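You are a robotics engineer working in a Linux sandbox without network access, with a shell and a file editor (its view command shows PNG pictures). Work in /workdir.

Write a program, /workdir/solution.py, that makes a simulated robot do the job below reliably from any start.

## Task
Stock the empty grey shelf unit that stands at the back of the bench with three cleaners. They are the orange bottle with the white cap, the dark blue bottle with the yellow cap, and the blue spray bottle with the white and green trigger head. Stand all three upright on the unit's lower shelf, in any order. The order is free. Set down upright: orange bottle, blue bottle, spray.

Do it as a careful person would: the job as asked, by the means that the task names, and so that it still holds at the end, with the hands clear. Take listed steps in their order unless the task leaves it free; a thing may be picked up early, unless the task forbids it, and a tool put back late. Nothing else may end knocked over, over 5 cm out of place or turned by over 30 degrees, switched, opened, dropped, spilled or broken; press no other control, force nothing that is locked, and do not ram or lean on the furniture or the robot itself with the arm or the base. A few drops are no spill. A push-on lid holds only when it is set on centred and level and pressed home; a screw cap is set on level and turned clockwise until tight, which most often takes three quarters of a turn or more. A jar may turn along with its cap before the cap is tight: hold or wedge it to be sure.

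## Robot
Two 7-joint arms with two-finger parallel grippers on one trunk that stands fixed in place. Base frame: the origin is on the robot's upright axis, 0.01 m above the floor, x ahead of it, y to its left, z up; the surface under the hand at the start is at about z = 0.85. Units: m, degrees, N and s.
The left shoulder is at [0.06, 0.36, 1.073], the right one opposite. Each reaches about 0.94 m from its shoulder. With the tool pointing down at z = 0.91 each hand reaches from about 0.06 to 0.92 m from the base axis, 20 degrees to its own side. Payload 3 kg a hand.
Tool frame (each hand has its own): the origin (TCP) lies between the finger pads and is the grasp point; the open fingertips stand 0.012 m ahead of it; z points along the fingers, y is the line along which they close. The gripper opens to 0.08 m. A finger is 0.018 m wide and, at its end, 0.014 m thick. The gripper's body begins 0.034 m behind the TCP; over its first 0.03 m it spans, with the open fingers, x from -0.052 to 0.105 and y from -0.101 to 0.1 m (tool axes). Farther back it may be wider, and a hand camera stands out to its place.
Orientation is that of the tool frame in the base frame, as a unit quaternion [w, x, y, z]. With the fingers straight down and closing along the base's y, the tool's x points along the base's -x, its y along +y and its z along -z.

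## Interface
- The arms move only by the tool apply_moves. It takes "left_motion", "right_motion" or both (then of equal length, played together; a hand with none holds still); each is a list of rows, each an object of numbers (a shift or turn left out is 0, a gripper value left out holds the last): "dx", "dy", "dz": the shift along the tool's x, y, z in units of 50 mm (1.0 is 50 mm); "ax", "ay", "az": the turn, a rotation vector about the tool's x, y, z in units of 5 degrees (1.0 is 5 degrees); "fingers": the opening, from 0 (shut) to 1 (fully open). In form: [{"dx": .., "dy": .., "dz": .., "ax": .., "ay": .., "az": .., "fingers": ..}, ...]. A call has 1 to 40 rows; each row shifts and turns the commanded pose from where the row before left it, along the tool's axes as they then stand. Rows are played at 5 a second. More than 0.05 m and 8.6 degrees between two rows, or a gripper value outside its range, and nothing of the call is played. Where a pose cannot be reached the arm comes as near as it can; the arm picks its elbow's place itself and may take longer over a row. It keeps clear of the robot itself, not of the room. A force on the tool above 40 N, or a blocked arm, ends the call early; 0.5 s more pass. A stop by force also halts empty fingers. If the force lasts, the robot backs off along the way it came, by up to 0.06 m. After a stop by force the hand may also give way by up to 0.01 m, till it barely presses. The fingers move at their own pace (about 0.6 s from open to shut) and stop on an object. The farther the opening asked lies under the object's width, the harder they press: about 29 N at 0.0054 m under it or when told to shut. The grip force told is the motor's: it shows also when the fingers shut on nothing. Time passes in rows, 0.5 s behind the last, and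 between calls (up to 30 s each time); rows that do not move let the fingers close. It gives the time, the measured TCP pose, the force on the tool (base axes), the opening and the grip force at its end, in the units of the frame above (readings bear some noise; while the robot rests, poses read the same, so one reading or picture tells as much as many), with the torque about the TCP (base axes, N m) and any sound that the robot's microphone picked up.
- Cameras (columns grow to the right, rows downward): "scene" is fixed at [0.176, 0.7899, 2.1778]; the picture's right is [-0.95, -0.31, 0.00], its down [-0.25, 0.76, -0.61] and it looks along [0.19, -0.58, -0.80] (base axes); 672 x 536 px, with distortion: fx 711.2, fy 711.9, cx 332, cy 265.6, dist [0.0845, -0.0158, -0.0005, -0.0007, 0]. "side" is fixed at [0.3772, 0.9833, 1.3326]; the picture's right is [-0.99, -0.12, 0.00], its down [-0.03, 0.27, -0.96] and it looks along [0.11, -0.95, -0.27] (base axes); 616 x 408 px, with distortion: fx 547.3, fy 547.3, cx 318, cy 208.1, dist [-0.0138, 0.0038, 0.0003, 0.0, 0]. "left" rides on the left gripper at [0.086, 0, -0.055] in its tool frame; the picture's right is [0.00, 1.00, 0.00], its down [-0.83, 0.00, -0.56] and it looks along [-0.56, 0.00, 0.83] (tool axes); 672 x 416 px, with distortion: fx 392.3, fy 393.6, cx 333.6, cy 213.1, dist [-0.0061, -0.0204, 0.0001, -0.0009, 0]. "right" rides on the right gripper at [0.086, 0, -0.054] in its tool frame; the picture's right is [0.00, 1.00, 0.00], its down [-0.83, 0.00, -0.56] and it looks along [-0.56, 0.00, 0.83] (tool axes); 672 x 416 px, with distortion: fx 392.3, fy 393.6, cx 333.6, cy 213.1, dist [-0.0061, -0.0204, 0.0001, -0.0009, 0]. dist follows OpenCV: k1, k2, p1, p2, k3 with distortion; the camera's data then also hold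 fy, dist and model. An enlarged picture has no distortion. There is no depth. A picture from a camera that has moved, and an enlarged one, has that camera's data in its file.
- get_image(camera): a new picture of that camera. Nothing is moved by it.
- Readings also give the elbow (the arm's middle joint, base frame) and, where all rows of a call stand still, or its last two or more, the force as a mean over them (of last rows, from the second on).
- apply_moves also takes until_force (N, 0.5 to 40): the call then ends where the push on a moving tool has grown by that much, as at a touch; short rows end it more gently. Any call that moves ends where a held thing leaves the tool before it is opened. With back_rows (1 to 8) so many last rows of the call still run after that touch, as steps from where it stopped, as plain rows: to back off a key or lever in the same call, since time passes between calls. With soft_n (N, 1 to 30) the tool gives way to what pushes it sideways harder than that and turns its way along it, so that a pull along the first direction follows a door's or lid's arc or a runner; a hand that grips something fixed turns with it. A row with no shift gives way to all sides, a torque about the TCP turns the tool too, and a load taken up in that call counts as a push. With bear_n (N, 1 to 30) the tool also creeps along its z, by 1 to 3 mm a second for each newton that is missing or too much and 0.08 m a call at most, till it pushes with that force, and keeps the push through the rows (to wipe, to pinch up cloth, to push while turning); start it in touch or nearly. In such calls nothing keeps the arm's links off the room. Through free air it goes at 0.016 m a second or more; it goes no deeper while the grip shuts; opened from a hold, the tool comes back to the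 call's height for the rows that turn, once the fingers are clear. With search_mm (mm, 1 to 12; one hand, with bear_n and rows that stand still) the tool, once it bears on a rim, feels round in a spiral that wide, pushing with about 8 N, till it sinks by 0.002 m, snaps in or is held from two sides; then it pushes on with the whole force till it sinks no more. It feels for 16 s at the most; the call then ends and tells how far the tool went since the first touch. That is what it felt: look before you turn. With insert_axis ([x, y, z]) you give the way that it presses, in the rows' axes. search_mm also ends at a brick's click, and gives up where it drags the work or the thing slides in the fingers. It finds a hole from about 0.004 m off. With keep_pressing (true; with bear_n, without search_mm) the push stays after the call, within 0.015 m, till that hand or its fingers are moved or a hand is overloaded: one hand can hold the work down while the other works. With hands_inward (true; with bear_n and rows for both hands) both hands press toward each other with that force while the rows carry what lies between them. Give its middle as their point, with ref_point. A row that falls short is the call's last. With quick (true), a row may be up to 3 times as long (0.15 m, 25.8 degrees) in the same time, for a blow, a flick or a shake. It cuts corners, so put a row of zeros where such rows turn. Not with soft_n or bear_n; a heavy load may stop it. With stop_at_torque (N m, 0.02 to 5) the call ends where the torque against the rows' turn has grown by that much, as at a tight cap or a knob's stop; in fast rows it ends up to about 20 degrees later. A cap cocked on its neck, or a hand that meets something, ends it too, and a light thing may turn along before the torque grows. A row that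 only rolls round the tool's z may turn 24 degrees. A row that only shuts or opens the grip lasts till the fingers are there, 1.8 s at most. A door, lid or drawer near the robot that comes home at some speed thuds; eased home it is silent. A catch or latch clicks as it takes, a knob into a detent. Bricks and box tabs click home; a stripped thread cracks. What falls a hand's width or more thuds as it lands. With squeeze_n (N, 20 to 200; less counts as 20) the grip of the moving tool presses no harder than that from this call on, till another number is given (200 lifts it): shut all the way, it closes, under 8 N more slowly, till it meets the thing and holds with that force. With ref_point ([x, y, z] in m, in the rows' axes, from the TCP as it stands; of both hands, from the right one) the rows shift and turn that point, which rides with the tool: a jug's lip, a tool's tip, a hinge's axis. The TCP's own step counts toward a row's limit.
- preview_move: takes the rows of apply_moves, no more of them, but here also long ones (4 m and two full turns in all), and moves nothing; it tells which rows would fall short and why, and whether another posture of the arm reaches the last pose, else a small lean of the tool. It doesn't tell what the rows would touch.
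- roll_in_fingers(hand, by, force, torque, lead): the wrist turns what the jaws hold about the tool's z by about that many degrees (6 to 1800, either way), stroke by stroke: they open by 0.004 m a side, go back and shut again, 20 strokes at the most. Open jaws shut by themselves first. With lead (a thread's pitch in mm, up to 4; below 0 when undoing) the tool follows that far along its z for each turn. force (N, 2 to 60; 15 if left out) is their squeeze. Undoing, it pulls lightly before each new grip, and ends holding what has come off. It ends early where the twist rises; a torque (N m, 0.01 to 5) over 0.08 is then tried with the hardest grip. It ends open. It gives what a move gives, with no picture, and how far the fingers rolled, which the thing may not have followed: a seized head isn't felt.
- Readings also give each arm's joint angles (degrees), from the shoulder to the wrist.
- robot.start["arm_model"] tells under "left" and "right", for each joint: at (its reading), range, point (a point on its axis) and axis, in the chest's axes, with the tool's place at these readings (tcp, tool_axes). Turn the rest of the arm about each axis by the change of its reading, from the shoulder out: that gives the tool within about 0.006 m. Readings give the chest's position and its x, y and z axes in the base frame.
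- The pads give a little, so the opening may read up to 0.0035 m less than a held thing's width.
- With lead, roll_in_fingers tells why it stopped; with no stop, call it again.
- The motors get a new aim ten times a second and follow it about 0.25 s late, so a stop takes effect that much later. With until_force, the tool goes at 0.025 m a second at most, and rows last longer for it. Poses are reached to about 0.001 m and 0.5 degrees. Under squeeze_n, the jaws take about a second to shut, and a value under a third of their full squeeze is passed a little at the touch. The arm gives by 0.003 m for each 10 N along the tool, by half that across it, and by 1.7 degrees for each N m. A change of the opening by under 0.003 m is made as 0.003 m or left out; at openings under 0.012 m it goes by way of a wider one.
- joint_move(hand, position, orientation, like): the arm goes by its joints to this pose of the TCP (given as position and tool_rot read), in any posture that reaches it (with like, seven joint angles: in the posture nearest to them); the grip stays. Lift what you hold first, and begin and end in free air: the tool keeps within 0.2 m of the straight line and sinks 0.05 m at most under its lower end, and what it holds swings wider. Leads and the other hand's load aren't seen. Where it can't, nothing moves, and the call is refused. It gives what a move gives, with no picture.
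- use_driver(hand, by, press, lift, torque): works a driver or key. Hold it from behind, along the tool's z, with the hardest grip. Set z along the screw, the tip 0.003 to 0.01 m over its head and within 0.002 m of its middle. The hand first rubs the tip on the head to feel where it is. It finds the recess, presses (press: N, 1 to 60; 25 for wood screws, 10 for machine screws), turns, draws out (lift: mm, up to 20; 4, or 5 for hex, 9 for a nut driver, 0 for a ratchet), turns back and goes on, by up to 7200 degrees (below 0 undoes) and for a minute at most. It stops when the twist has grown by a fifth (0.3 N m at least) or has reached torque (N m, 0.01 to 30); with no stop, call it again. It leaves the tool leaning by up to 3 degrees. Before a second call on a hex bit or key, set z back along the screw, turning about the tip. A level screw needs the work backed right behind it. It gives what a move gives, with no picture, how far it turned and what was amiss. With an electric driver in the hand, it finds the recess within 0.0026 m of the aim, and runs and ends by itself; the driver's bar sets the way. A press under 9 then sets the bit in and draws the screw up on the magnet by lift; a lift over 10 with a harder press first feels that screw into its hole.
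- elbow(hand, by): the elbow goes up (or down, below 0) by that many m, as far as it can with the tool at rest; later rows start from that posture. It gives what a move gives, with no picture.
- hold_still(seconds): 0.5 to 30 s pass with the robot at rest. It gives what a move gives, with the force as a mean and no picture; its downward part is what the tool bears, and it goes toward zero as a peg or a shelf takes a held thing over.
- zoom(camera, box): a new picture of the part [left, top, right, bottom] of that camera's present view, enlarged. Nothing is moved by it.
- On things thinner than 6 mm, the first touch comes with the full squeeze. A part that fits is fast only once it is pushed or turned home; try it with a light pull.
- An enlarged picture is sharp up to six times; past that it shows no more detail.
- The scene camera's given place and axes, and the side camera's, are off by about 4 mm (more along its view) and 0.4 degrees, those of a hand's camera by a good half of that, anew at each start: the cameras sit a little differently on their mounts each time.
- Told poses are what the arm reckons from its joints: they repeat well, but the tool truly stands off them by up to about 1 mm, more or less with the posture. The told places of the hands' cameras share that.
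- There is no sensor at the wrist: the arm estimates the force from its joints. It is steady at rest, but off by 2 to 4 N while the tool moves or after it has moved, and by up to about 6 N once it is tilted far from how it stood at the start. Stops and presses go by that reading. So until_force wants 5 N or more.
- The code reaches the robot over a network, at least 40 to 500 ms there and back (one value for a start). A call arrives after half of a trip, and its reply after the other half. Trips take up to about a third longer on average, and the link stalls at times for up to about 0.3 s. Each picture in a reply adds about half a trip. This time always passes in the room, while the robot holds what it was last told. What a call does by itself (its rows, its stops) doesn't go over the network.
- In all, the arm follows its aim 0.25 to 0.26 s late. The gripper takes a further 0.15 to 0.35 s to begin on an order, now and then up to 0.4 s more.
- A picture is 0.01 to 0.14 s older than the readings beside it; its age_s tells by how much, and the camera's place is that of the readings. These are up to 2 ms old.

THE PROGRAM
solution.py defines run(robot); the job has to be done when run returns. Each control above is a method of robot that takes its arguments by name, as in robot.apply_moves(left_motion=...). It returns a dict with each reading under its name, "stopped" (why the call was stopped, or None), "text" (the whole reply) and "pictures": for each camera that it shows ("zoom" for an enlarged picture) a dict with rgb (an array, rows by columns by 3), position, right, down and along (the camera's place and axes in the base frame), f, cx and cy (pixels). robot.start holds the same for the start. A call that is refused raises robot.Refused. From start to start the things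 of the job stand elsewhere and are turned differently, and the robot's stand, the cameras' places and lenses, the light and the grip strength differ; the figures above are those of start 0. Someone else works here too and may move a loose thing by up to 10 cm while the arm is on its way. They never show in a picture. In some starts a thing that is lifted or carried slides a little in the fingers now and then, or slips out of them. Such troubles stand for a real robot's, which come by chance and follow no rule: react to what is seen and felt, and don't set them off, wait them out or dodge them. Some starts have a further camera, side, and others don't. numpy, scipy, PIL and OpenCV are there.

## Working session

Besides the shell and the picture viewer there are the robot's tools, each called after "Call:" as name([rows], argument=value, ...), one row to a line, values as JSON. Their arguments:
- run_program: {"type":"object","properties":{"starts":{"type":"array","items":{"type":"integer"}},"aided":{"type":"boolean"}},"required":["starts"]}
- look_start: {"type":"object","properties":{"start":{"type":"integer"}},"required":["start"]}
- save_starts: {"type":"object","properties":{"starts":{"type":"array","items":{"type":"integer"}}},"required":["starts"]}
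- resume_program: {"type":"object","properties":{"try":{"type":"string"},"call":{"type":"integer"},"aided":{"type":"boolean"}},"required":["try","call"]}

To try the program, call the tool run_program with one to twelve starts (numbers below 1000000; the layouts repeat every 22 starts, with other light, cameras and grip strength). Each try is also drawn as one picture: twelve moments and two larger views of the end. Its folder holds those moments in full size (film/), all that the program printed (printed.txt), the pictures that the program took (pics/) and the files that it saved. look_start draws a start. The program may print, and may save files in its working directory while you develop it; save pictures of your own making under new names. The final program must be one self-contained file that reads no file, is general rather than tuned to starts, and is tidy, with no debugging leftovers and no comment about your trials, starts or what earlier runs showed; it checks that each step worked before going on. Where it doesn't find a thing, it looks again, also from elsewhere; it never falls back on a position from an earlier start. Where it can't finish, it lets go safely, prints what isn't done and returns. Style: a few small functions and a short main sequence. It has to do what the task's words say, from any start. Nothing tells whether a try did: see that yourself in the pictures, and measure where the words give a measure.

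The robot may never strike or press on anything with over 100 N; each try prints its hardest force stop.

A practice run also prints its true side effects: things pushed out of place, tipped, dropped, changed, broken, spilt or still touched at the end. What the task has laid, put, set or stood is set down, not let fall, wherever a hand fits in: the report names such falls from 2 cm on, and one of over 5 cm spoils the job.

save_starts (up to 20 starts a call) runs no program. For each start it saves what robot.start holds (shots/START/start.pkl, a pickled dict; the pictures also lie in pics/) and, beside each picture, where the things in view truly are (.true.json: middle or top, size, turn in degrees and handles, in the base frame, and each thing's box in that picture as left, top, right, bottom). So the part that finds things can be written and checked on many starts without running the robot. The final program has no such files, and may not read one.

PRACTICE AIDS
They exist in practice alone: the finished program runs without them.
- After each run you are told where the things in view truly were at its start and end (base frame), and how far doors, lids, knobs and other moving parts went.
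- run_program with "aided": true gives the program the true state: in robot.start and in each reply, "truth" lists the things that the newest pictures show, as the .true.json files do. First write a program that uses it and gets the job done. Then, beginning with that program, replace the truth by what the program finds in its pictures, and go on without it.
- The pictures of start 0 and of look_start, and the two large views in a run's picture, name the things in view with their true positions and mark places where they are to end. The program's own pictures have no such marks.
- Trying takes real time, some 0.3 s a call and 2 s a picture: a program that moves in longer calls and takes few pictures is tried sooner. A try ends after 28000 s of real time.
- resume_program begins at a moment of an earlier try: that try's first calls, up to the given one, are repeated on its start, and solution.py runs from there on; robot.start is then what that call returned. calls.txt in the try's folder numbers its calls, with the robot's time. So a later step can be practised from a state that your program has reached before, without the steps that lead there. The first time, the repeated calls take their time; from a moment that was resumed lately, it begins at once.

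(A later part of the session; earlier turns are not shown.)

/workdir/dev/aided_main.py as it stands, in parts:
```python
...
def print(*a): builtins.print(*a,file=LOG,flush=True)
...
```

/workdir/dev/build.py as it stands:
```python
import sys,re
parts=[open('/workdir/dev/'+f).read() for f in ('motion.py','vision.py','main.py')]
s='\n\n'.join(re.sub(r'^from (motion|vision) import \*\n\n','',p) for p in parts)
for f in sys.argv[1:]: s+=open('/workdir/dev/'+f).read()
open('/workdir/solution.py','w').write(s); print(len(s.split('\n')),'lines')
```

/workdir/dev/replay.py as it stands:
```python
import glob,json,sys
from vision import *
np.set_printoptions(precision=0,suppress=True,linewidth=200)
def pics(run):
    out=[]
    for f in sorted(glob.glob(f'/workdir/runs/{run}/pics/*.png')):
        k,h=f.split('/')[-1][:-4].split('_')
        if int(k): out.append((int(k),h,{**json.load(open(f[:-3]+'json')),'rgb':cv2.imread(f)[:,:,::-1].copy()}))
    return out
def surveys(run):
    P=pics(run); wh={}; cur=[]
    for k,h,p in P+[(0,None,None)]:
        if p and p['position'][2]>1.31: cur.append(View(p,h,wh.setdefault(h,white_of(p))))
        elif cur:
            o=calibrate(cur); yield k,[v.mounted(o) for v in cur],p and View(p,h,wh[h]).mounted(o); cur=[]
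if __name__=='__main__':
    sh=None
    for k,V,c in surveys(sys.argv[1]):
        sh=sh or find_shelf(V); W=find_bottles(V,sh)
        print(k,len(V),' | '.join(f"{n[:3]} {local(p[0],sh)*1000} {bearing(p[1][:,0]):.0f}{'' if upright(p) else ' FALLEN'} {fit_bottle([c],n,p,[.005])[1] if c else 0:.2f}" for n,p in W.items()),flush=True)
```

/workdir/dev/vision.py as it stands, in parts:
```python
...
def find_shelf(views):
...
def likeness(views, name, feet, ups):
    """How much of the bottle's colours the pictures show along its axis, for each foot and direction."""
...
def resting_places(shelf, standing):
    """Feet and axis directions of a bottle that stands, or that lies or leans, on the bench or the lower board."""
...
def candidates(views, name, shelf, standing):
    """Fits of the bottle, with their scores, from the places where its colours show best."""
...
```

Call:
run_program(starts=[130,129], aided=true)

```text
start 130: the program ran to its end; ended at 367 s after 153 calls; force stops 0; side effects: none; picture: runs/042_start130/film.png
truly, at the start (base frame, m): bathroom cleaner bottle middle [0.395, 0.144, 0.97], turned 121.0 degrees; lower display shelf top [0.894, 0.038, 0.928], turned -83.0 degrees; toilet gel bottle middle [0.456, -0.178, 0.951], turned 136.0 degrees; glass cleaner spray middle [0.66, -0.042, 0.986], turned 169.0 degrees; toilet gel cap middle [0.456, -0.178, 1.052], turned 136.0 degrees; bathroom cleaner cap middle [0.395, 0.144, 1.072], turned 121.0 degrees; front glass spray trigger middle [0.691, -0.048, 1.071], turned to -0.0 degrees (shut 0.0, open 20.0); boxed bulb middle [0.723, -0.226, 0.915], turned -71.0 degrees; print key middle [0.781, -0.428, 0.959], slid to -0.0 (shut 0.0, open 0.002); clear key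 middle [0.787, -0.483, 0.959], slid to -0.0 (shut 0.0, open 0.002); labeller roll lid middle [0.87, -0.448, 0.963], turned to -0.0 degrees (shut 0.0, open 105.0)
truly, at the end (base frame, m): bathroom cleaner bottle middle [0.869, 0.162, 1.04], turned 177.0 degrees; lower display shelf top [0.894, 0.038, 0.928], turned -83.0 degrees; toilet gel bottle middle [0.899, -0.087, 1.021], turned -153.0 degrees; glass cleaner spray middle [0.889, 0.044, 1.056], turned -140.0 degrees
truly, parts that move: front glass spray trigger turns from 0 (shut) to 20 (open) degrees: -0 at the start, -0 to -0 on the way, -0 at the end; print key slides from 0 (shut) to 2 (open) mm: -0 at the start, -0 to -0 on the way, -0 at the end; clear key slides from 0 (shut) to 2 (open) mm: -0 at the start, -0 to -0 on the way, -0 at the end; labeller roll lid turns from 0 (shut) to 105 (open) degrees: -0 at the start, -0 to -0 on the way, -0 at the end; left bench drawer slides from 0 (shut) to 330 (open) mm: 0 at the start, 0 to 0 on the way, 0 at the end
All three stand on the lower shelf.

start 129: the program ran to its end; ended at 320 s after 149 calls; force stops 0; side effects: none; picture: runs/042_start129/film.png
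truly, at the start (base frame, m): bathroom cleaner bottle middle [0.368, 0.122, 0.969], turned 30.0 degrees; lower display shelf top [0.892, 0.02, 0.926], turned -86.0 degrees; toilet gel bottle middle [0.535, -0.205, 0.95], turned -176.0 degrees; glass cleaner spray middle [0.615, -0.098, 0.985], turned -175.0 degrees; toilet gel cap middle [0.535, -0.205, 1.051], turned -176.0 degrees; front glass spray trigger middle [0.646, -0.095, 1.07], turned to -0.0 degrees (shut 0.0, open 20.0); bathroom cleaner cap middle [0.368, 0.122, 1.071], turned 30.0 degrees; boxed bulb middle [0.711, -0.263, 0.914], turned -74.0 degrees; print key middle [0.758, -0.44, 0.958], slid to -0.0 (shut 0.0, open 0.002); clear key middle [0.762, -0.495, 0.958], slid to -0.0 (shut 0.0, open 0.002); labeller roll lid middle [0.846, -0.464, 0.962], turned to -0.0 degrees (shut 0.0, open 105.0)
truly, at the end (base frame, m): bathroom cleaner bottle middle [0.874, 0.143, 1.039], turned -2.0 degrees; lower display shelf top [0.892, 0.02, 0.926], turned -86.0 degrees; toilet gel bottle middle [0.876, -0.107, 1.02], turned 175.0 degrees; glass cleaner spray middle [0.886, 0.015, 1.055], turned 142.0 degrees
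truly, parts that move: front glass spray trigger turns from 0 (shut) to 20 (open) degrees: -0 at the start, -0 to -0 on the way, -0 at the end; print key slides from 0 (shut) to 2 (open) mm: -0 at the start, -0 to -0 on the way, -0 at the end; clear key slides from 0 (shut) to 2 (open) mm: -0 at the start, -0 to -0 on the way, -0 at the end; labeller roll lid turns from 0 (shut) to 105 (open) degrees: -0 at the start, -0 to -0 on the way, -0 at the end; left bench drawer slides from 0 (shut) to 330 (open) mm: 0 at the start, 0 to 0 on the way, 0 at the end
All three stand on the lower shelf.
```

```bash
cd /workdir/dev; python build.py; cat o1.txt; cat ../runs/042_start130/log.txt | cut -c1-200 | tail -60; echo; cat ../runs/042_start129/log.txt | cut -c1-200
```

```text
899 lines
16 6 ora [-515.  140.  -70.] -146 0.00 | blu [-372. -199.  -70.] -175 0.10 | spr [-292.  -99.  -70.] -175 0.21
41 6 ora [-516.  141.  -70.] -146 0.00 | blu [-373. -199.  -70.] -174 0.15 | spr [-295.  -99.  -70.] -176 0.21
71 6 ora [-515.  141.  -70.] -147 0.00 | blu [-372. -199.  -70.] -177 0.00 | spr [-199.  -69.  -70.] 126 0.24
101 6 ora [-515.  140.  -70.] -145 0.30 | blu [-372. -199.  -70.] -175 0.00 | spr [-26.   9.   0.] 138 0.36
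133 6 ora [-160.  139.  -70.] 37 0.40 | blu [-371. -199.  -70.] -177 0.00 | spr [-26.  10.   0.] 141 0.11
155 6 ora [-166.  147.  -70.] -142 0.40 | blu [-373. -199.  -70.] -175 0.00 | spr [-26.   9.   0.] 141 0.15
181 6 ora [-200.    7.  -70.] 144 0.35 | blu [-373. -199.  -70.] -176 0.00 | spr [-25.   9.   0.] 141 0.21
210 6 ora [-26. 134.   0.] -21 0.00 | blu [-373. -199.  -70.] -175 0.35 | spr [-27.  10.   0.] 141 0.00
233 6 ora [-24. 134.   0.] -21 0.00 | blu [-349. -186.  -70.] 162 0.32 | spr [-25.   9.   0.] 141 0.24
0 6 ora [-24. 135.   0.] -21 0.00 | blu [ -25. -115.    0.] -175 0.00 | spr [-25.  10.   0.] 141 0.00
   c45 t=106.7 z=1.054 gap=0.0800 g=0 Fz=1.6 rel=[81.  3.  2.] yaw=-178 tilt=0
   c46 t=112.3 z=1.452 gap=0.0800 g=0 Fz=1.6 rel=[ 672.  147. -396.] yaw=-160 tilt=0
SURVEY c56 ev5 n=6 ora up [-484.  162.  -70.] err[ 1. -1.  0.] 2 | blu up [-462. -166.  -70.] err[-0. -3.  0.] 2 | spr SHELF [-9.  1.  0.] err[ 3. -1.  0.] 4 | box[-0. -2.]
MOVE blue bottle left h-42>49 d65>65 z1.044 cost 0.35 to [-200.    1.  -70.] 7s
   homed
   c60 t=146.1 z=1.045 gap=0.0798 g=0 Fz=1.0 rel=[ -1.   0. -94.] yaw=178 tilt=0
   c61 t=147.6 z=1.045 gap=0.0294 g=41 Fz=1.0 rel=[ -2.   1. -93.] yaw=179 tilt=0
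   c62 t=149.6 z=1.073 gap=0.0293 g=41 Fz=-5.2 rel=[ -2.   1. -93.] yaw=179 tilt=0
   c63 t=153.3 z=1.074 gap=0.0292 g=40 Fz=-4.6 rel=[ -1.  -0. -93.] yaw=179 tilt=1
   c64 t=156.9 z=1.074 gap=0.0292 g=41 Fz=-6.3 rel=[ -1.  -1. -94.] yaw=179 tilt=0
   c65 t=160.7 z=1.074 gap=0.0292 g=41 Fz=-5.0 rel=[ -1.  -0. -94.] yaw=179 tilt=1
   c66 t=164.2 z=1.074 gap=0.0289 g=40 Fz=-4.2 rel=[ -1.  -0. -94.] yaw=179 tilt=1
   c67 t=166.7 z=1.046 gap=0.0289 g=41 Fz=-4.3 rel=[ -0.  -0. -94.] yaw=180 tilt=1 touch
   c68 t=168.4 z=1.046 gap=0.0798 g=0 Fz=-1.2 rel=[  2.  -0. -95.] yaw=180 tilt=0
   c69 t=170.2 z=1.109 gap=0.0798 g=0 Fz=-0.8 rel=[  32.   -1. -158.] yaw=180 tilt=0
   c70 t=175.0 z=1.450 gap=0.0798 g=0 Fz=1.3 rel=[ 483. -155. -499.] yaw=-112 tilt=0
SURVEY c80 ev7 n=6 ora up [-483.  163.  -70.] err[ 2. -1.  0.] 2 | blu up [-196.    0.  -70.] err[ 1. -2.  0.] -1 | spr SHELF [-10.  -0.   0.] err[ 3. -3.  0.] 3 | box[ 1. -1.]
MOVE blue bottle right h47>27 d35>35 z0.971 cost 0.88 to [ -10. -125.    0.] 3s
   homed
   c84 t=204.5 z=0.971 gap=0.0800 g=0 Fz=2.4 rel=[ 14.   2. -20.] yaw=-179 tilt=0
   c85 t=206.4 z=0.971 gap=0.0428 g=37 Fz=4.7 rel=[ 14.  -0. -19.] yaw=180 tilt=1
   c86 t=210.6 z=1.065 gap=0.0430 g=38 Fz=-2.8 rel=[ 13.   0. -19.] yaw=180 tilt=1
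   c87 t=213.8 z=1.067 gap=0.0430 g=37 Fz=-5.3 rel=[ 15.   0. -18.] yaw=180 tilt=1
   c88 t=217.0 z=1.066 gap=0.0430 g=37 Fz=-3.8 rel=[ 14.   1. -19.] yaw=-180 tilt=1
   c89 t=220.1 z=1.075 gap=0.0430 g=37 Fz=-2.7 rel=[ 14.  -0. -19.] yaw=-180 tilt=1
   c90 t=223.7 z=1.075 gap=0.0430 g=38 Fz=-4.1 rel=[ 14.  -0. -19.] yaw=-180 tilt=1
   c91 t=227.2 z=1.075 gap=0.0430 g=37 Fz=-3.3 rel=[ 14.   0. -19.] yaw=-179 tilt=1
   c92 t=229.9 z=1.041 gap=0.0430 g=38 Fz=-1.8 rel=[ 14.   1. -19.] yaw=-179 tilt=1 touch
   c93 t=231.5 z=1.041 gap=0.0799 g=0 Fz=0.8 rel=[ 14.   2. -19.] yaw=-179 tilt=0
   c94 t=233.3 z=1.041 gap=0.0799 g=0 Fz=3.1 rel=[ 83.   1. -20.] yaw=-179 tilt=0
   c95 t=238.8 z=1.450 gap=0.0799 g=0 Fz=-0.2 rel=[ 646.   27. -429.] yaw=-173 tilt=0
SURVEY c105 ev9 n=6 ora up [-484.  163.  -70.] err[ 1. -1.  0.] 1 | blu SHELF [ -11. -125.    0.] err[ 0. -2.  0.] -1 | spr SHELF [-9.  3.  0.] err[ 3. -0.  0.] 3 | box[ 1. -0.]
MOVE orange bottle left h-58>-35 d90>90 z1.067 cost 0.14 to [-200.  128.  -70.] 2s
   homed
   c109 t=265.6 z=1.067 gap=0.0798 g=0 Fz=-0.2 rel=[ -1.  -2. -97.] yaw=179 tilt=0
   c110 t=267.2 z=1.067 gap=0.0359 g=41 Fz=-0.5 rel=[  0.  -1. -96.] yaw=179 tilt=0
   c111 t=269.3 z=1.097 gap=0.0359 g=41 Fz=-6.7 rel=[ -1.  -0. -97.] yaw=180 tilt=0
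   c112 t=273.5 z=1.097 gap=0.0359 g=40 Fz=-6.9 rel=[  1.   0. -97.] yaw=180 tilt=0
   c113 t=277.6 z=1.096 gap=0.0359 g=41 Fz=-5.4 rel=[  0.  -1. -96.] yaw=-180 tilt=0
   c114 t=281.8 z=1.098 gap=0.0359 g=41 Fz=-4.8 rel=[ -0.   0. -97.] yaw=-180 tilt=0
   c115 t=284.3 z=1.067 gap=0.0359 g=41 Fz=-5.0 rel=[ -0.  -0. -96.] yaw=-180 tilt=0 touch
   c116 t=285.9 z=1.067 gap=0.0800 g=0 Fz=-0.7 rel=[  0.   1. -96.] yaw=180 tilt=0
   c117 t=287.7 z=1.137 gap=0.0800 g=0 Fz=1.1 rel=[   0.    1. -166.] yaw=180 tilt=0
   c118 t=292.0 z=1.448 gap=0.0800 g=0 Fz=0.3 rel=[ 425.  -47. -477.] yaw=165 tilt=0
SURVEY c128 ev11 n=6 ora up [-197.  128.  -70.] err[ 2. -2.  0.] 1 | blu SHELF [ -10. -126.    0.] err[ 0. -2.  0.] -0 | spr SHELF [-9.  1.  0.] err[ 4. -1.  0.] 2 | box[ 3. -0.]
MOVE orange bottle left h-34>-1 d35>35 z1.023 cost 0.29 to [-10. 126.   0.] 1s
   homed
   c132 t=318.9 z=1.022 gap=0.0800 g=0 Fz=-1.0 rel=[ 10.   1. -51.] yaw=179 tilt=0
   c133 t=321.1 z=1.022 gap=0.0437 g=38 Fz=-0.7 rel=[ 10.   1. -51.] yaw=179 tilt=0
   c134 t=323.3 z=1.053 gap=0.0437 g=38 Fz=-8.2 rel=[ 10.  -0. -52.] yaw=179 tilt=0
   c135 t=325.7 z=1.052 gap=0.0437 g=38 Fz=-6.1 rel=[ 10.   0. -51.] yaw=179 tilt=0
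   c136 t=328.4 z=1.086 gap=0.0437 g=38 Fz=-5.5 rel=[  9.  -0. -52.] yaw=179 tilt=0
   c137 t=331.2 z=1.117 gap=0.0437 g=38 Fz=-6.3 rel=[  9.   1. -52.] yaw=178 tilt=0
   c138 t=334.8 z=1.117 gap=0.0437 g=38 Fz=-5.1 rel=[  9.   0. -51.] yaw=178 tilt=0
   c139 t=338.3 z=1.117 gap=0.0437 g=38 Fz=-5.8 rel=[ 10.  -0. -52.] yaw=178 tilt=0
   c140 t=340.6 z=1.092 gap=0.0437 g=38 Fz=-3.9 rel=[ 10.   0. -51.] yaw=178 tilt=0 touch
   c141 t=341.9 z=1.093 gap=0.0797 g=0 Fz=-1.3 rel=[ 10.   0. -52.] yaw=178 tilt=0
   c142 t=343.7 z=1.092 gap=0.0797 g=0 Fz=-1.7 rel=[ 80.   0. -52.] yaw=178 tilt=0
   c143 t=348.8 z=1.452 gap=0.0797 g=0 Fz=-0.1 rel=[ 591.   35. -412.] yaw=-163 tilt=0
SURVEY c153 ev13 n=6 ora SHELF [-12. 126.   0.] err[-0. -2.  0.] -2 | blu SHELF [ -11. -126.    0.] err[-0. -2.  0.] -1 | spr SHELF [-10.   2.   0.] err[ 3. -1.  0.] 4 | box[ 1. -0.]

SURVEY c10 ev1 n=6 ora up [-515.  139.  -70.] err[1. 0. 0.] 3 | blu up [-372. -200.  -70.] err[ 0. -1.  0.] 1 | spr up [-291.  -99.  -70.] err[ 2. -1.  0.] -1 | box[ 1. -1.]
MOVE spray right h4>-56 d90>90 z1.095 cost 0.20 to [-200.  -70.  -70.] 3s
   homed
   c14 t=29.2 z=1.096 gap=0.0800 g=0 Fz=0.4 rel=[  -2.    1. -111.] yaw=-179 tilt=0
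   c15 t=30.6 z=1.096 gap=0.0239 g=26 Fz=0.5 rel=[  -2.   -0. -111.] yaw=180 tilt=0
   c16 t=32.9 z=1.124 gap=0.0238 g=26 Fz=-4.2 rel=[  -2.   -1. -136.] yaw=-180 tilt=0
   STOP call 17 stopped in row 12 (right hand): the held thing left the tool; the commanded pose is now th
   c17 t=35.9 z=1.126 gap=0.0137 g=0 Fz=0.6 rel=[  -6.   -2. -141.] yaw=-177 tilt=0
   c18 t=37.1 z=1.127 gap=0.0796 g=0 Fz=0.3 rel=[  -7.   -2. -142.] yaw=-177 tilt=0
   c19 t=38.8 z=1.197 gap=0.0796 g=0 Fz=1.4 rel=[  -7.   -2. -212.] yaw=-177 tilt=0
   c20 t=42.7 z=1.448 gap=0.0796 g=0 Fz=0.0 rel=[ 393.  115. -463.] yaw=147 tilt=0
SURVEY c30 ev3 n=6 ora up [-515.  140.  -70.] err[1. 1. 0.] 4 | blu up [-372. -199.  -70.] err[-0. -0.  0.] 3 | spr up [-266.  -91.  -70.] err[ 3. -2.  0.] 0 | box[ 1. -1.]
MOVE spray right h-13>-56 d90>90 z1.095 cost 0.17 to [-200.  -70.  -70.] 3s
   homed
   c34 t=68.7 z=1.096 gap=0.0796 g=0 Fz=0.3 rel=[  -3.    1. -111.] yaw=179 tilt=0
   c35 t=70.3 z=1.096 gap=0.0239 g=26 Fz=0.3 rel=[  -3.   -0. -111.] yaw=179 tilt=0
   c36 t=72.1 z=1.124 gap=0.0239 g=26 Fz=-4.3 rel=[  -3.   -0. -110.] yaw=179 tilt=0
   c37 t=75.1 z=1.126 gap=0.0239 g=26 Fz=-4.0 rel=[  -2.   -0. -111.] yaw=-180 tilt=1
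   c38 t=78.2 z=1.125 gap=0.0239 g=26 Fz=-4.5 rel=[  -1.   -0. -111.] yaw=-180 tilt=1
   c39 t=80.4 z=1.096 gap=0.0239 g=26 Fz=-2.8 rel=[  -3.    0. -111.] yaw=-180 tilt=0 touch
   c40 t=81.8 z=1.097 gap=0.0800 g=0 Fz=-0.1 rel=[  -2.    1. -112.] yaw=-180 tilt=0
   c41 t=83.4 z=1.166 gap=0.0800 g=0 Fz=-0.5 rel=[  -3.    1. -181.] yaw=-180 tilt=0
   c42 t=87.6 z=1.450 gap=0.0800 g=0 Fz=-0.7 rel=[ 465.  117. -465.] yaw=104 tilt=0
SURVEY c52 ev5 n=6 ora up [-515.  139.  -70.] err[1. 1. 0.] 4 | blu up [-372. -200.  -70.] err[ 0. -1.  0.] 2 | spr up [-198.  -71.  -70.] err[ 2. -3.  0.] 2 | box[ 0. -1.]
MOVE spray left h-54>-34 d22>22 z0.991 cost 0.28 to [-10.  -0.   0.] 2s
   homed
   c56 t=113.8 z=0.991 gap=0.0800 g=0 Fz=-1.8 rel=[ 3.  1. -6.] yaw=178 tilt=0
   c57 t=115.6 z=0.991 gap=0.0446 g=25 Fz=-1.6 rel=[ 3.  0. -6.] yaw=178 tilt=0
   c58 t=117.4 z=1.021 gap=0.0446 g=26 Fz=-5.3 rel=[ 3. -0. -6.] yaw=178 tilt=0
   c59 t=121.0 z=1.022 gap=0.0446 g=26 Fz=-3.9 rel=[  3.   1. -11.] yaw=176 tilt=0
   c60 t=124.5 z=1.095 gap=0.0446 g=26 Fz=-5.8 rel=[  3.   0. -10.] yaw=176 tilt=0
   c61 t=127.9 z=1.096 gap=0.0446 g=25 Fz=-4.3 rel=[  3.  -0. -10.] yaw=177 tilt=0
   c62 t=131.3 z=1.095 gap=0.0446 g=26 Fz=-4.6 rel=[  3.   0. -11.] yaw=176 tilt=0
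   c63 t=133.6 z=1.066 gap=0.0446 g=26 Fz=-3.8 rel=[  4.   0. -11.] yaw=176 tilt=0 touch
   c64 t=134.8 z=1.066 gap=0.0796 g=0 Fz=-0.8 rel=[  3.  -1. -11.] yaw=176 tilt=0
   c65 t=136.4 z=1.066 gap=0.0796 g=0 Fz=-0.3 rel=[ 74.  -0. -11.] yaw=176 tilt=0
   c66 t=142.0 z=1.450 gap=0.0796 g=0 Fz=-0.9 rel=[ 650.  -95. -395.] yaw=162 tilt=0
SURVEY c76 ev7 n=6 ora up [-516.  139.  -70.] err[1. 1. 0.] 4 | blu up [-372. -199.  -70.] err[-0. -0.  0.] 1 | spr SHELF [-12.  -0.   0.] err[ 1. -2.  0.] -3 | box[ 1. -0.]
MOVE orange bottle left h34>2 d22>22 z1.016 cost 0.49 to [-10. 125.   0.] 1s
   c79 t=166.1 z=1.016 gap=0.0796 g=0 Fz=-0.9 rel=[ 13.  -1. -47.] yaw=-4 tilt=0
   c80 t=168.2 z=1.016 gap=0.0441 g=25 Fz=-0.8 rel=[ 13.  -1. -47.] yaw=-4 tilt=0
   c81 t=170.3 z=1.046 gap=0.0441 g=25 Fz=-7.3 rel=[ 14.  -0. -46.] yaw=-4 tilt=0
   c82 t=174.1 z=1.046 gap=0.0441 g=24 Fz=-5.9 rel=[ 14.   0. -47.] yaw=-4 tilt=0
   c83 t=178.1 z=1.046 gap=0.0441 g=25 Fz=-6.4 rel=[ 13.   0. -47.] yaw=-4 tilt=0
   c84 t=181.9 z=1.047 gap=0.0441 g=25 Fz=-6.3 rel=[ 14.  -1. -46.] yaw=-4 tilt=0
   c85 t=185.7 z=1.045 gap=0.0441 g=24 Fz=-6.2 rel=[ 14.   0. -46.] yaw=-4 tilt=0
   c86 t=188.2 z=1.081 gap=0.0441 g=25 Fz=-6.0 rel=[ 13.  -0. -46.] yaw=-4 tilt=0
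   c87 t=190.7 z=1.116 gap=0.0441 g=24 Fz=-6.3 rel=[ 13.   1. -47.] yaw=-4 tilt=0
   c88 t=194.1 z=1.116 gap=0.0441 g=24 Fz=-5.7 rel=[ 14.   1. -47.] yaw=-4 tilt=0
   c89 t=197.5 z=1.116 gap=0.0441 g=24 Fz=-6.1 rel=[ 14.  -0. -46.] yaw=-4 tilt=0
   c90 t=199.8 z=1.086 gap=0.0441 g=25 Fz=-4.1 rel=[ 14.   0. -47.] yaw=-4 tilt=0 touch
   c91 t=201.3 z=1.086 gap=0.0800 g=0 Fz=-0.6 rel=[ 14.   0. -47.] yaw=-4 tilt=0
   c92 t=202.9 z=1.086 gap=0.0800 g=0 Fz=-0.8 rel=[ 84.   0. -47.] yaw=-4 tilt=0
   c93 t=207.9 z=1.451 gap=0.0800 g=0 Fz=-0.6 rel=[ 602.   21. -412.] yaw=18 tilt=0
SURVEY c103 ev9 n=6 ora SHELF [-11. 123.   0.] err[-1. -2.  0.] -1 | blu up [-372. -200.  -70.] err[-0. -1.  0.] 3 | spr SHELF [-12.  -0.   0.] err[ 1. -2.  0.] -3 | box[ 1. -1.]
MOVE blue bottle right h7>-18 d90>90 z1.044 cost 0.24 to [-350. -195.  -70.] 2s
   homed
   c107 t=232.8 z=1.045 gap=0.0800 g=0 Fz=-0.5 rel=[  0.   1. -95.] yaw=177 tilt=0
   c108 t=234.2 z=1.045 gap=0.0289 g=26 Fz=-0.5 rel=[  0.   1. -95.] yaw=177 tilt=0
   c109 t=236.0 z=1.074 gap=0.0287 g=26 Fz=-2.7 rel=[ -0.   0. -95.] yaw=178 tilt=0
   c110 t=239.4 z=1.074 gap=0.0287 g=26 Fz=-3.8 rel=[ -1.  -0. -95.] yaw=177 tilt=0
   c111 t=241.7 z=1.045 gap=0.0289 g=27 Fz=-1.2 rel=[ -0.   0. -95.] yaw=177 tilt=0 touch
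   c112 t=243.3 z=1.045 gap=0.0800 g=0 Fz=1.8 rel=[ -0.  -1. -95.] yaw=177 tilt=0
   c113 t=244.9 z=1.116 gap=0.0800 g=0 Fz=0.9 rel=[   0.   -1. -166.] yaw=177 tilt=0
   c114 t=248.7 z=1.449 gap=0.0800 g=0 Fz=1.5 rel=[ 284.   36. -499.] yaw=139 tilt=0
SURVEY c124 ev11 n=6 ora SHELF [-10. 123.   0.] err[-0. -2.  0.] -2 | blu up [-350. -197.  -70.] err[ 1. -1.  0.] 1 | spr SHELF [-11.   0.   0.] err[ 2. -2.  0.] -4 | box[ 1. -1.]
MOVE blue bottle left h-20>-4 d22>22 z0.968 cost 0.39 to [ -24. -125.    0.] 1s
   c127 t=272.6 z=0.969 gap=0.0800 g=0 Fz=-0.5 rel=[  7.   0. -19.] yaw=179 tilt=0
   c128 t=274.3 z=0.969 gap=0.0437 g=26 Fz=-0.6 rel=[  7.  -0. -19.] yaw=179 tilt=0
   c129 t=276.1 z=0.998 gap=0.0437 g=26 Fz=-5.4 rel=[  7.   1. -19.] yaw=179 tilt=0
   c130 t=279.4 z=0.999 gap=0.0437 g=26 Fz=-5.6 rel=[  7.   0. -19.] yaw=179 tilt=1
   c131 t=282.6 z=0.999 gap=0.0437 g=26 Fz=-6.4 rel=[  7.   0. -19.] yaw=179 tilt=0
   c132 t=285.8 z=0.999 gap=0.0437 g=26 Fz=-5.5 rel=[  7.   0. -19.] yaw=179 tilt=0
   c133 t=289.2 z=1.071 gap=0.0437 g=26 Fz=-6.9 rel=[  7.  -0. -19.] yaw=179 tilt=0
   c134 t=292.4 z=1.072 gap=0.0437 g=26 Fz=-5.9 rel=[  6.   0. -19.] yaw=179 tilt=0
   c135 t=295.4 z=1.072 gap=0.0437 g=25 Fz=-5.3 rel=[  7.   1. -19.] yaw=179 tilt=0
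   c136 t=297.9 z=1.039 gap=0.0437 g=26 Fz=-3.0 rel=[  7.  -0. -19.] yaw=179 tilt=0 touch
   c137 t=299.1 z=1.039 gap=0.0796 g=0 Fz=-0.3 rel=[  7.  -0. -19.] yaw=179 tilt=0
   c138 t=300.7 z=1.039 gap=0.0796 g=0 Fz=-1.2 rel=[ 77.  -1. -19.] yaw=179 tilt=0
   c139 t=306.7 z=1.448 gap=0.0796 g=0 Fz=-1.3 rel=[ 691. -215. -428.] yaw=-165 tilt=0
SURVEY c149 ev13 n=6 ora SHELF [-10. 124.   0.] err[ 0. -1.  0.] -1 | blu SHELF [ -26. -125.    0.] err[-1. -1.  0.] 2 | spr SHELF [-11.   0.   0.] err[ 2. -2.  0.] -1 | box[ 1. -0.]
```

View /workdir/runs/037_start129/film.png

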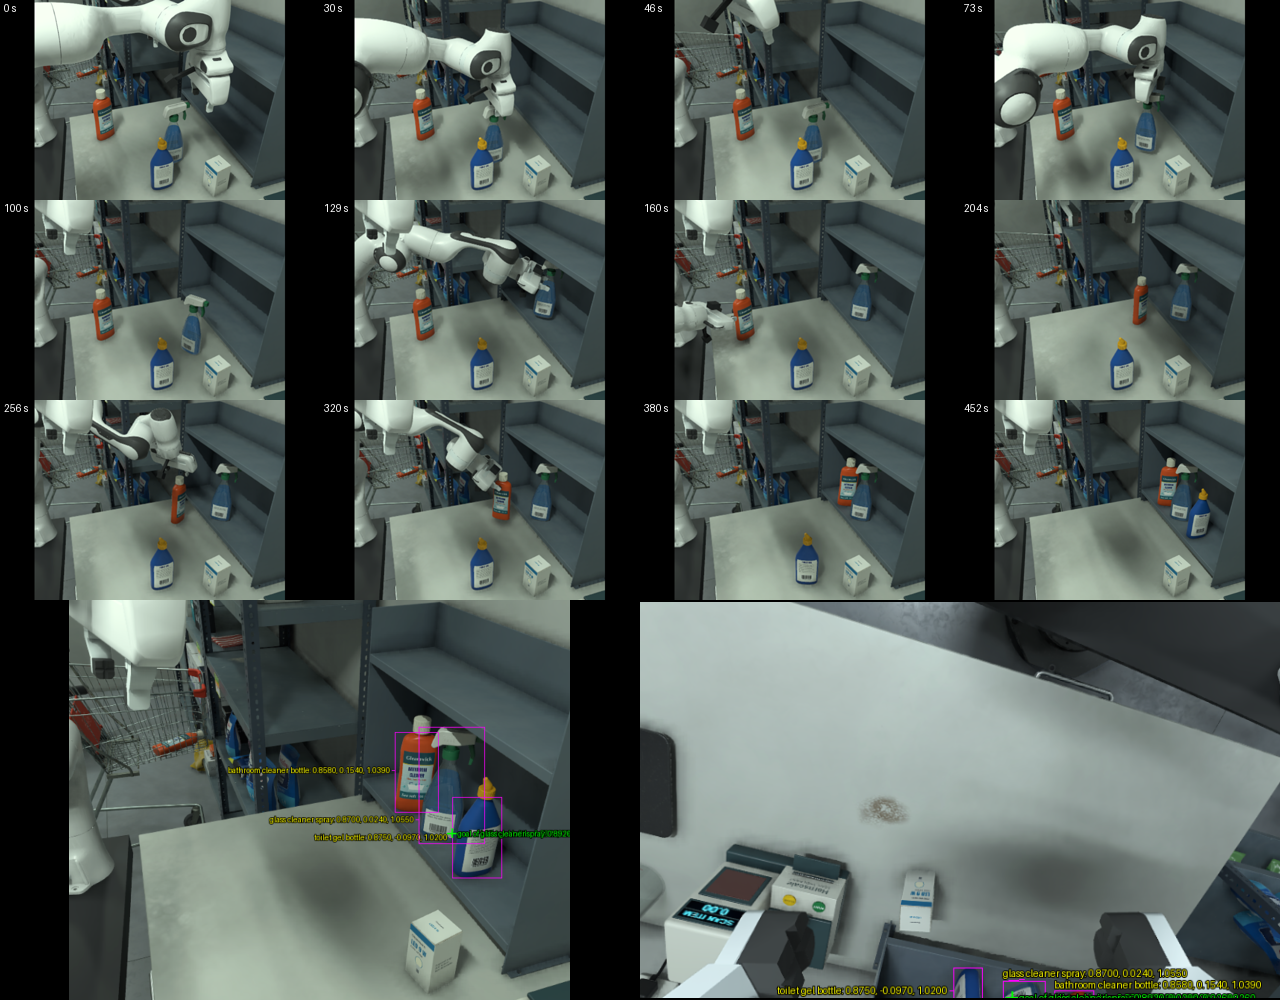

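```bash
cd /workdir/dev; cat > x_rim.py <<'EOF'

def run(robot):
    def tr():
        t=[t for t in robot.get_image(camera='left').get('truth',[]) if t['name']=='bathroom cleaner bottle']
        return (t[0]['centre'],t[0]['tilt']) if t else None
    def mv(tag,rows,**k):
        r=robot.apply_moves(left_motion=rows,**k)
        print(tag,'z',r['left_position'][2],'gap',r['left_finger_gap'],'g',r['left_grip_force'],'F',r['left_ft_force'],(r['stopped'] or '')[:70],tr())
        return r
    mv('up',[{'dz':-26/50},{'dz':0}])
    for k in range(7):
        mv(f'shut {26+k}',[{'fingers':.0295/.08},{'dz':0},{'dz':0}])
        r=mv('  open',[{'fingers':1}])
        robot.apply_moves(left_motion=[{'dz':-1/50},{'dz':0}])
    mv('up',[{'dz':-15/50},{'dz':0}])
EOF
python build.py x_rim.py
cat > t130.py <<'EOF'
from replay import *
S=list(surveys('037_start130')); sh=find_shelf(S[0][1]); V=S[-1][1]
for VV in (V[:6],V):
  for st in (True,False):
    feet,ups=resting_places(sh,st); s=likeness(VV,'orange bottle',feet,ups); k=s.argmax(); print(st,'%.2f'%s[k],feet[k]*1000,ups[k]*100)
    for sc,p in candidates(VV,'orange bottle',sh,st): print('   %.3f'%sc,p[0]*1000,p[1][:,2]*100,'like %.2f'%likeness(VV,'orange bottle',p[0],p[1][:,2]))
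cv2.imwrite('a.png',np.vstack([np.hstack([cv2.resize(np.dstack([v.grey,v.grey,np.maximum(v.grey//2,(v.blobs['orange']*255).astype(np.uint8))]),None,fx=.6,fy=.6) for v in V[i:i+3]]) for i in (0,3,6,9)]))
EOF
OMP_NUM_THREADS=1 python t130.py
```

```text
914 lines
True 0.43 [396. -81. 858.] [  0.   0. 100.]
   0.040 [372. -72. 857.] [  7.  -2. 100.] like 0.43
   0.035 [ 406. -130.  878.] [-7. 30. 95.] like 0.43
   0.041 [ 397. -100.  861.] [  3.   7. 100.] like 0.41
   0.039 [ 400. -104.  866.] [ 2. 10. 99.] like 0.41
   0.040 [372. -72. 857.] [  7.  -2. 100.] like 0.43
   0.035 [ 406. -130.  878.] [-7. 30. 95.] like 0.43
   0.041 [ 397. -100.  861.] [  3.   7. 100.] like 0.41
   0.039 [ 400. -104.  866.] [ 2. 10. 99.] like 0.41
   0.047 [351. -11. 870.] [  9. -17.  98.] like 0.43
   0.043 [364. -30. 868.] [  4.  -9. 100.] like 0.43
   0.031 [377. -37. 859.] [  0.   5. 100.] like 0.43
   0.032 [374. -26. 857.] [  3.  -1. 100.] like 0.43
   0.047 [351. -11. 870.] [  9. -17.  98.] like 0.43
   0.043 [364. -30. 868.] [  4.  -9. 100.] like 0.43
   0.031 [377. -37. 859.] [  0.   5. 100.] like 0.43
   0.032 [374. -26. 857.] [  3.  -1. 100.] like 0.43
False 0.43 [370. -34. 881.] [24. 89. 39.]
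   0.016 [369. -27. 866.] [24. 83. 50.] like 0.43
   0.013 [364. -31. 878.] [29. 83. 47.] like 0.43
   0.019 [343. -23. 945.] [44. 90.  7.] like 0.43
   0.020 [355. -26. 923.] [35. 92. 15.] like 0.43
   0.016 [369. -27. 866.] [24. 83. 50.] like 0.43
   0.013 [364. -31. 878.] [29. 83. 47.] like 0.43
   0.019 [343. -23. 945.] [44. 90.  7.] like 0.43
   0.020 [355. -26. 923.] [35. 92. 15.] like 0.43
   0.015 [ 391. -113.  856.] [17. 98. 14.] like 0.43
   0.015 [ 393. -111.  864.] [14. 99.  9.] like 0.43
   0.013 [ 375. -113.  876.] [22. 97.  8.] like 0.43
   0.016 [ 388. -104.  858.] [16. 98.  7.] like 0.43
   0.015 [ 391. -113.  856.] [17. 98. 14.] like 0.43
   0.015 [ 393. -111.  864.] [14. 99.  9.] like 0.43
   0.013 [ 375. -113.  876.] [22. 97.  8.] like 0.43
   0.016 [ 388. -104.  858.] [16. 98.  7.] like 0.43
True 0.33 [600.  63. 858.] [  0.   0. 100.]
   0.048 [580.  84. 861.] [14. -2. 99.] like 0.32
   0.049 [584.  84. 857.] [14. -3. 99.] like 0.32
   0.034 [581.  57. 867.] [11.  9. 99.] like 0.32
   0.053 [581.  82. 851.] [21. -3. 98.] like 0.32
   0.048 [580.  84. 861.] [14. -2. 99.] like 0.32
   0.049 [584.  84. 857.] [14. -3. 99.] like 0.32
   0.034 [581.  57. 867.] [11.  9. 99.] like 0.32
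   0.053 [581.  82. 851.] [21. -3. 98.] like 0.32
   0.032 [709.  40. 864.] [-12.  -4.  99.] like 0.29
   0.033 [690.  22. 868.] [ -4.   9. 100.] like 0.29
   0.033 [690.  22. 868.] [ -4.   9. 100.] like 0.29
   0.021 [692.  44. 863.] [ -5.  -7. 100.] like 0.29
   0.032 [709.  40. 864.] [-12.  -4.  99.] like 0.29
   0.033 [690.  22. 868.] [ -4.   9. 100.] like 0.29
   0.033 [690.  22. 868.] [ -4.   9. 100.] like 0.29
   0.021 [692.  44. 863.] [ -5.  -7. 100.] like 0.29
False 0.43 [747.  10. 881.] [-89.  24.  39.]
   0.068 [743.  33. 864.] [-93.  16.  32.] like 0.40
   0.066 [743.  34. 863.] [-92.  12.  36.] like 0.41
   0.062 [726.  18. 895.] [-96.  27.  10.] like 0.41
   0.087 [730.  29. 890.] [-95.  31.   2.] like 0.39
   0.068 [743.  33. 864.] [-93.  16.  32.] like 0.40
   0.066 [743.  34. 863.] [-92.  12.  36.] like 0.41
   0.062 [726.  18. 895.] [-96.  27.  10.] like 0.41
   0.087 [730.  29. 890.] [-95.  31.   2.] like 0.39
   0.145 [555.  90. 882.] [ 94. -33.  -1.] like 0.42
   0.145 [554.  91. 882.] [ 94. -33.  -0.] like 0.42
   0.113 [562. 100. 860.] [ 92. -38.   9.] like 0.42
   0.145 [555.  90. 881.] [ 94. -33.  -1.] like 0.42
   0.145 [555.  90. 882.] [ 94. -33.  -1.] like 0.42
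   0.145 [554.  91. 882.] [ 94. -33.  -0.] like 0.42
   0.113 [562. 100. 860.] [ 92. -38.   9.] like 0.42
   0.145 [555.  90. 881.] [ 94. -33.  -1.] like 0.42
```

Call:
resume_program(try="037_start130", call=109, aided=true)

```text
start 130: the program ran to its end; ended at 308 s after 39 calls; force stops 0; side effects: none; picture: runs/043_start130/film.png
truly, at the start (base frame, m): bathroom cleaner bottle middle [0.395, 0.144, 0.97], turned 121.0 degrees; lower display shelf top [0.894, 0.038, 0.928], turned -83.0 degrees; toilet gel bottle middle [0.456, -0.178, 0.951], turned 136.0 degrees; glass cleaner spray middle [0.66, -0.042, 0.986], turned 169.0 degrees; toilet gel cap middle [0.456, -0.178, 1.052], turned 136.0 degrees; bathroom cleaner cap middle [0.395, 0.144, 1.072], turned 121.0 degrees; front glass spray trigger middle [0.691, -0.048, 1.071], turned to -0.0 degrees (shut 0.0, open 20.0); boxed bulb middle [0.723, -0.226, 0.915], turned -71.0 degrees; print key middle [0.781, -0.428, 0.959], slid to -0.0 (shut 0.0, open 0.002); clear key middle [0.787, -0.483, 0.959], slid to -0.0 (shut 0.0, open 0.002); labeller roll lid middle [0.87, -0.448, 0.963], turned to -0.0 degrees (shut 0.0, open 105.0)
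truly, at the end (base frame, m): bathroom cleaner bottle middle [0.396, 0.144, 0.971], turned 121.0 degrees; lower display shelf top [0.894, 0.038, 0.928], turned -83.0 degrees; toilet gel bottle middle [0.9, -0.088, 1.021], turned -154.0 degrees; glass cleaner spray middle [0.891, 0.042, 1.056], turned -140.0 degrees; bathroom cleaner cap middle [0.396, 0.144, 1.072], turned 121.0 degrees; left bench drawer middle [0.411, -0.099, 0.738], slid to 0.0 (shut 0.0, open 0.33)
truly, parts that move: front glass spray trigger turns from 0 (shut) to 20 (open) degrees: -0 at the start, -0 to -0 on the way, -0 at the end; print key slides from 0 (shut) to 2 (open) mm: -0 at the start, -0 to -0 on the way, -0 at the end; clear key slides from 0 (shut) to 2 (open) mm: -0 at the start, -0 to -0 on the way, -0 at the end; labeller roll lid turns from 0 (shut) to 105 (open) degrees: -0 at the start, -0 to -0 on the way, -0 at the end; left bench drawer slides from 0 (shut) to 330 (open) mm: 0 at the start, 0 to 0 on the way, 0 at the end
up z 1.0944 gap 0.0796 g 0.0 F [-0.3, -0.9, -0.8]  ([0.395, 0.144, 0.97], 0)
shut 26 z 1.0941 gap 0.0355 g 28.2 F [-0.2, -1.5, -0.8]  ([0.396, 0.144, 0.971], 0)
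  open z 1.0942 gap 0.0794 g 0.0 F [0.2, -1.5, -1.0]  ([0.396, 0.144, 0.971], 0)
shut 27 z 1.0949 gap 0.0355 g 27.8 F [-0.5, -1.3, -0.9]  ([0.396, 0.144, 0.971], 0)
  open z 1.0949 gap 0.0798 g 0.0 F [-0.1, -1.1, -0.8]  ([0.396, 0.144, 0.97], 0)
shut 28 z 1.0961 gap 0.0355 g 28.8 F [0.5, -0.5, -1.8]  ([0.396, 0.144, 0.97], 0)
  open z 1.0961 gap 0.08 g 0.0 F [0.6, -0.3, -1.8]  ([0.396, 0.144, 0.97], 0)
shut 29 z 1.097 gap 0.0353 g 25.0 F [0.5, -1.0, -1.0]  ([0.396, 0.144, 0.97], 0)
  open z 1.097 gap 0.08 g 0.1 F [0.3, -0.9, -0.7]  ([0.396, 0.144, 0.97], 0)
shut 30 z 1.0981 gap 0.035 g 24.2 F [0.6, -0.8, -2.2]  ([0.396, 0.144, 0.97], 0)
  open z 1.0981 gap 0.08 g 0.0 F [0.4, -0.8, -2.3]  ([0.396, 0.144, 0.97], 0)
shut 31 z 1.0995 gap 0.0295 g 0.1 F [0.5, 0.1, 2.0]  ([0.395, 0.144, 0.971], 1)
  open z 1.0993 gap 0.0799 g 0.1 F [-0.7, -2.5, 0.2]  ([0.396, 0.145, 0.971], 0)
shut 32 z 1.1004 gap 0.0294 g 0.0 F [-2.7, -1.7, 1.0]  ([0.396, 0.144, 0.971], 0)
  open z 1.1004 gap 0.08 g 0.0 F [-2.7, -1.5, 1.2]  ([0.396, 0.144, 0.971], 0)
up z 1.1162 gap 0.08 g 0.0 F [-0.2, -1.2, 0.2]  ([0.396, 0.144, 0.971], 0)
```

```bash
cd /workdir/dev; python build.py; python - <<'EOF'
import cv2,glob,numpy as np
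f=sorted(glob.glob('/workdir/runs/037_start130/pics/*.png'))[-12:]
print([x.split('/')[-1] for x in f])
I=[cv2.resize(cv2.imread(x),None,fx=.6,fy=.6) for x in f]
cv2.imwrite('b.png',np.vstack([np.hstack(I[i:i+4]) for i in (0,4,8)]))
EOF
```

```text
899 lines
['144_left.png', '145_right.png', '147_left.png', '148_right.png', '150_left.png', '151_right.png', '154_left.png', '155_right.png', '157_left.png', '158_right.png', '160_left.png', '161_right.png']
```

View /workdir/dev/b.png

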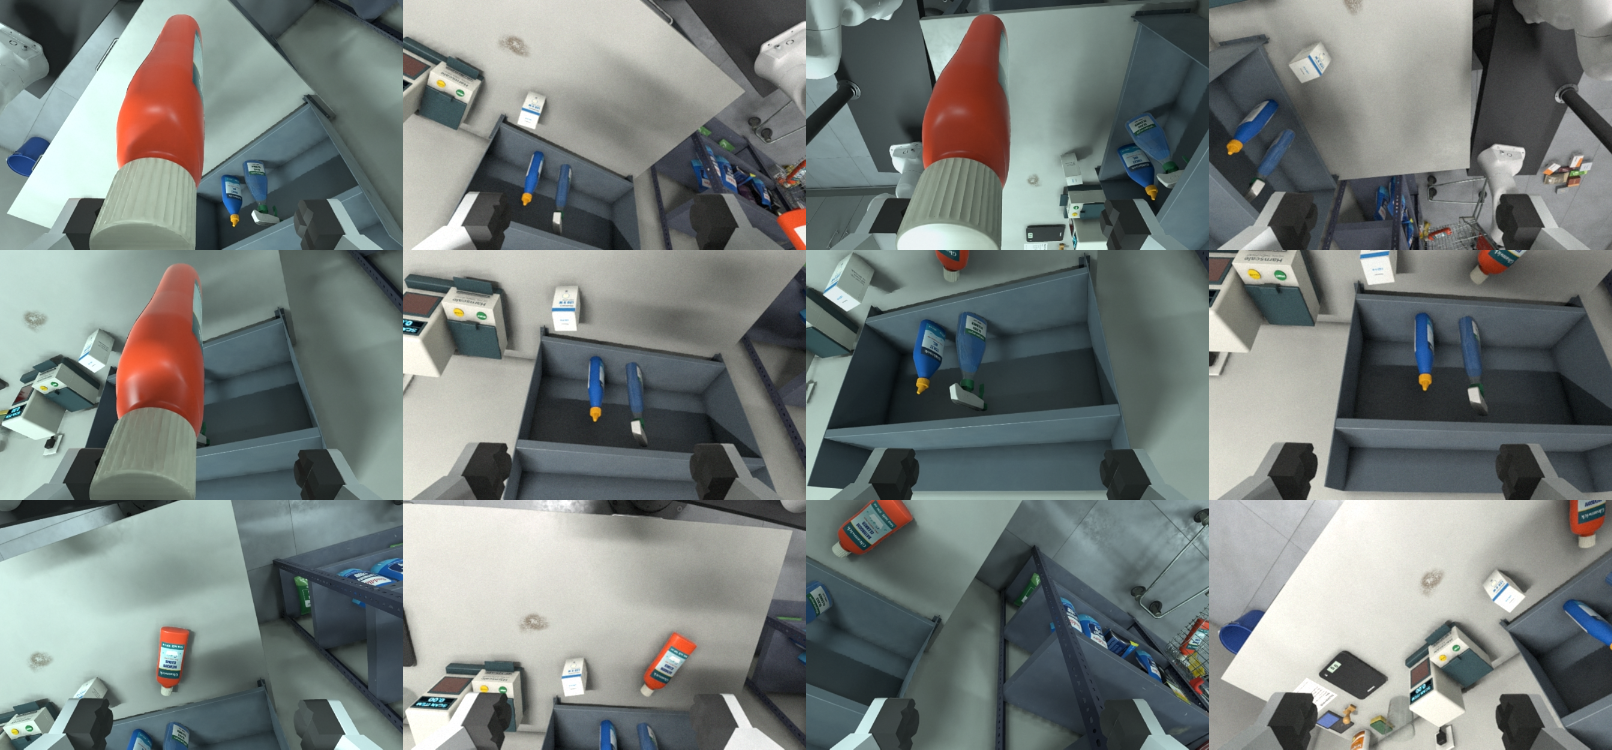

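```bash
cd /workdir/dev; cat > x_rim.py <<'EOF'

def run(robot):
    def tr():
        t=[t for t in robot.get_image(camera='left').get('truth',[]) if t['name']=='bathroom cleaner bottle']
        return (t[0]['centre'],t[0]['tilt']) if t else None
    def mv(tag,rows,**k):
        r=robot.apply_moves(left_motion=rows,**k)
        print(tag,'z',r['left_position'][2],'gap',r['left_finger_gap'],'g',r['left_grip_force'],'F',r['left_ft_force'],(r['stopped'] or '')[:70],tr())
        return r
    r=mv('up',[{'dz':-36/50},{'dz':0}])
    for gap in (.0335,.0295,.026):
        mv(f'shut {gap}',[{'fingers':gap/.08}])
        r=mv('  press',[{'dz':(r['left_position'][2]-1.089)/.05},{'dz':0}])
        r=mv('  ease',[{'dz':(r['left_position'][2]-1.098)/.05},{'dz':0}])
        r=mv('  open',[{'fingers':1}])
        r=mv('  up',[{'dz':(r['left_position'][2]-1.104)/.05},{'dz':0}])
EOF
python build.py x_rim.py; cat slides.py; cat slides2.py; ls ../runs/*/log.txt | wc -l
```

```text
915 lines
import glob,re,sys,numpy as np
for f in sorted(glob.glob('/workdir/runs/%s*/log.txt'%sys.argv[1])):
    for blk in open(f).read().split('\nMOVE ')[1:]:
        rows=[]
        for l in blk.split('\n'):
            m=re.search(r'c(\d+) t=([\d.]+) z=([\d.]+) gap=([\d.]+).*rel=\[(.*)\] yaw=(\S+) tilt=(\d+)',l)
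            if m and 0.005<float(m[4])<0.07: rows.append([float(m[k]) for k in (1,2,3,4)]+[float(x) for x in m[5].split()]+[float(m[7])])
        if len(rows)>1:
            R=np.array(rows); d=R[:,4:7]-R[0,4:7]
            if R[0,7]<20 and (np.abs(d).max()>6 or R[:,7].max()>4): print(f.split('/')[3],' '.join(blk.split('\n')[0].split()[:5]),'c%d'%R[np.abs(np.diff(d[:,2])).argmax()+1,0],'d',d[-1],'dgap %.1f'%((R[-1,3]-R[0,3])*1000),'tilt',R[:,7].max())
import glob,re,sys,numpy as np,collections
N=collections.Counter(); B=collections.defaultdict(list)
for f in sorted(glob.glob('/workdir/runs/*/log.txt')):
    if not int(sys.argv[1])<=int(f.split('/')[3][:3])<=int(sys.argv[2]): continue
    for blk in open(f).read().split('\nMOVE ')[1:]:
        rows=[]; head=blk.split('\n')[0]
        for l in blk.split('\n'):
            m=re.search(r'c(\d+) t=([\d.]+) z=([\d.]+) gap=([\d.]+).*rel=\[(.*)\] yaw=(\S+) tilt=(\d+)',l)
            if m and 0.005<float(m[4])<0.07: rows.append([float(m[k]) for k in (1,2,3,4)]+[float(x) for x in m[5].split()]+[float(m[7]),float(m[6])])
        if len(rows)>1 and rows[0][7]<20:
            R=np.array(rows); d=R[:,4:7]-R[0,4:7]; dip=re.search(r' d(\d+)',head)[1]
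            key=(head[:3],dip,int(round(abs(R[0,8])/90))*90 if head[0]=='s' else 0); N[key]+=1
            if (np.abs(d).max()>5 or R[:,7].max()>4): B[key].append('%s:dz%d/t%d'%(f.split('/')[3].replace('_start','.'),d[-1,2],R[:,7].max()))
for k in sorted(N): print(k,N[k],' '.join(B[k]))
89
```

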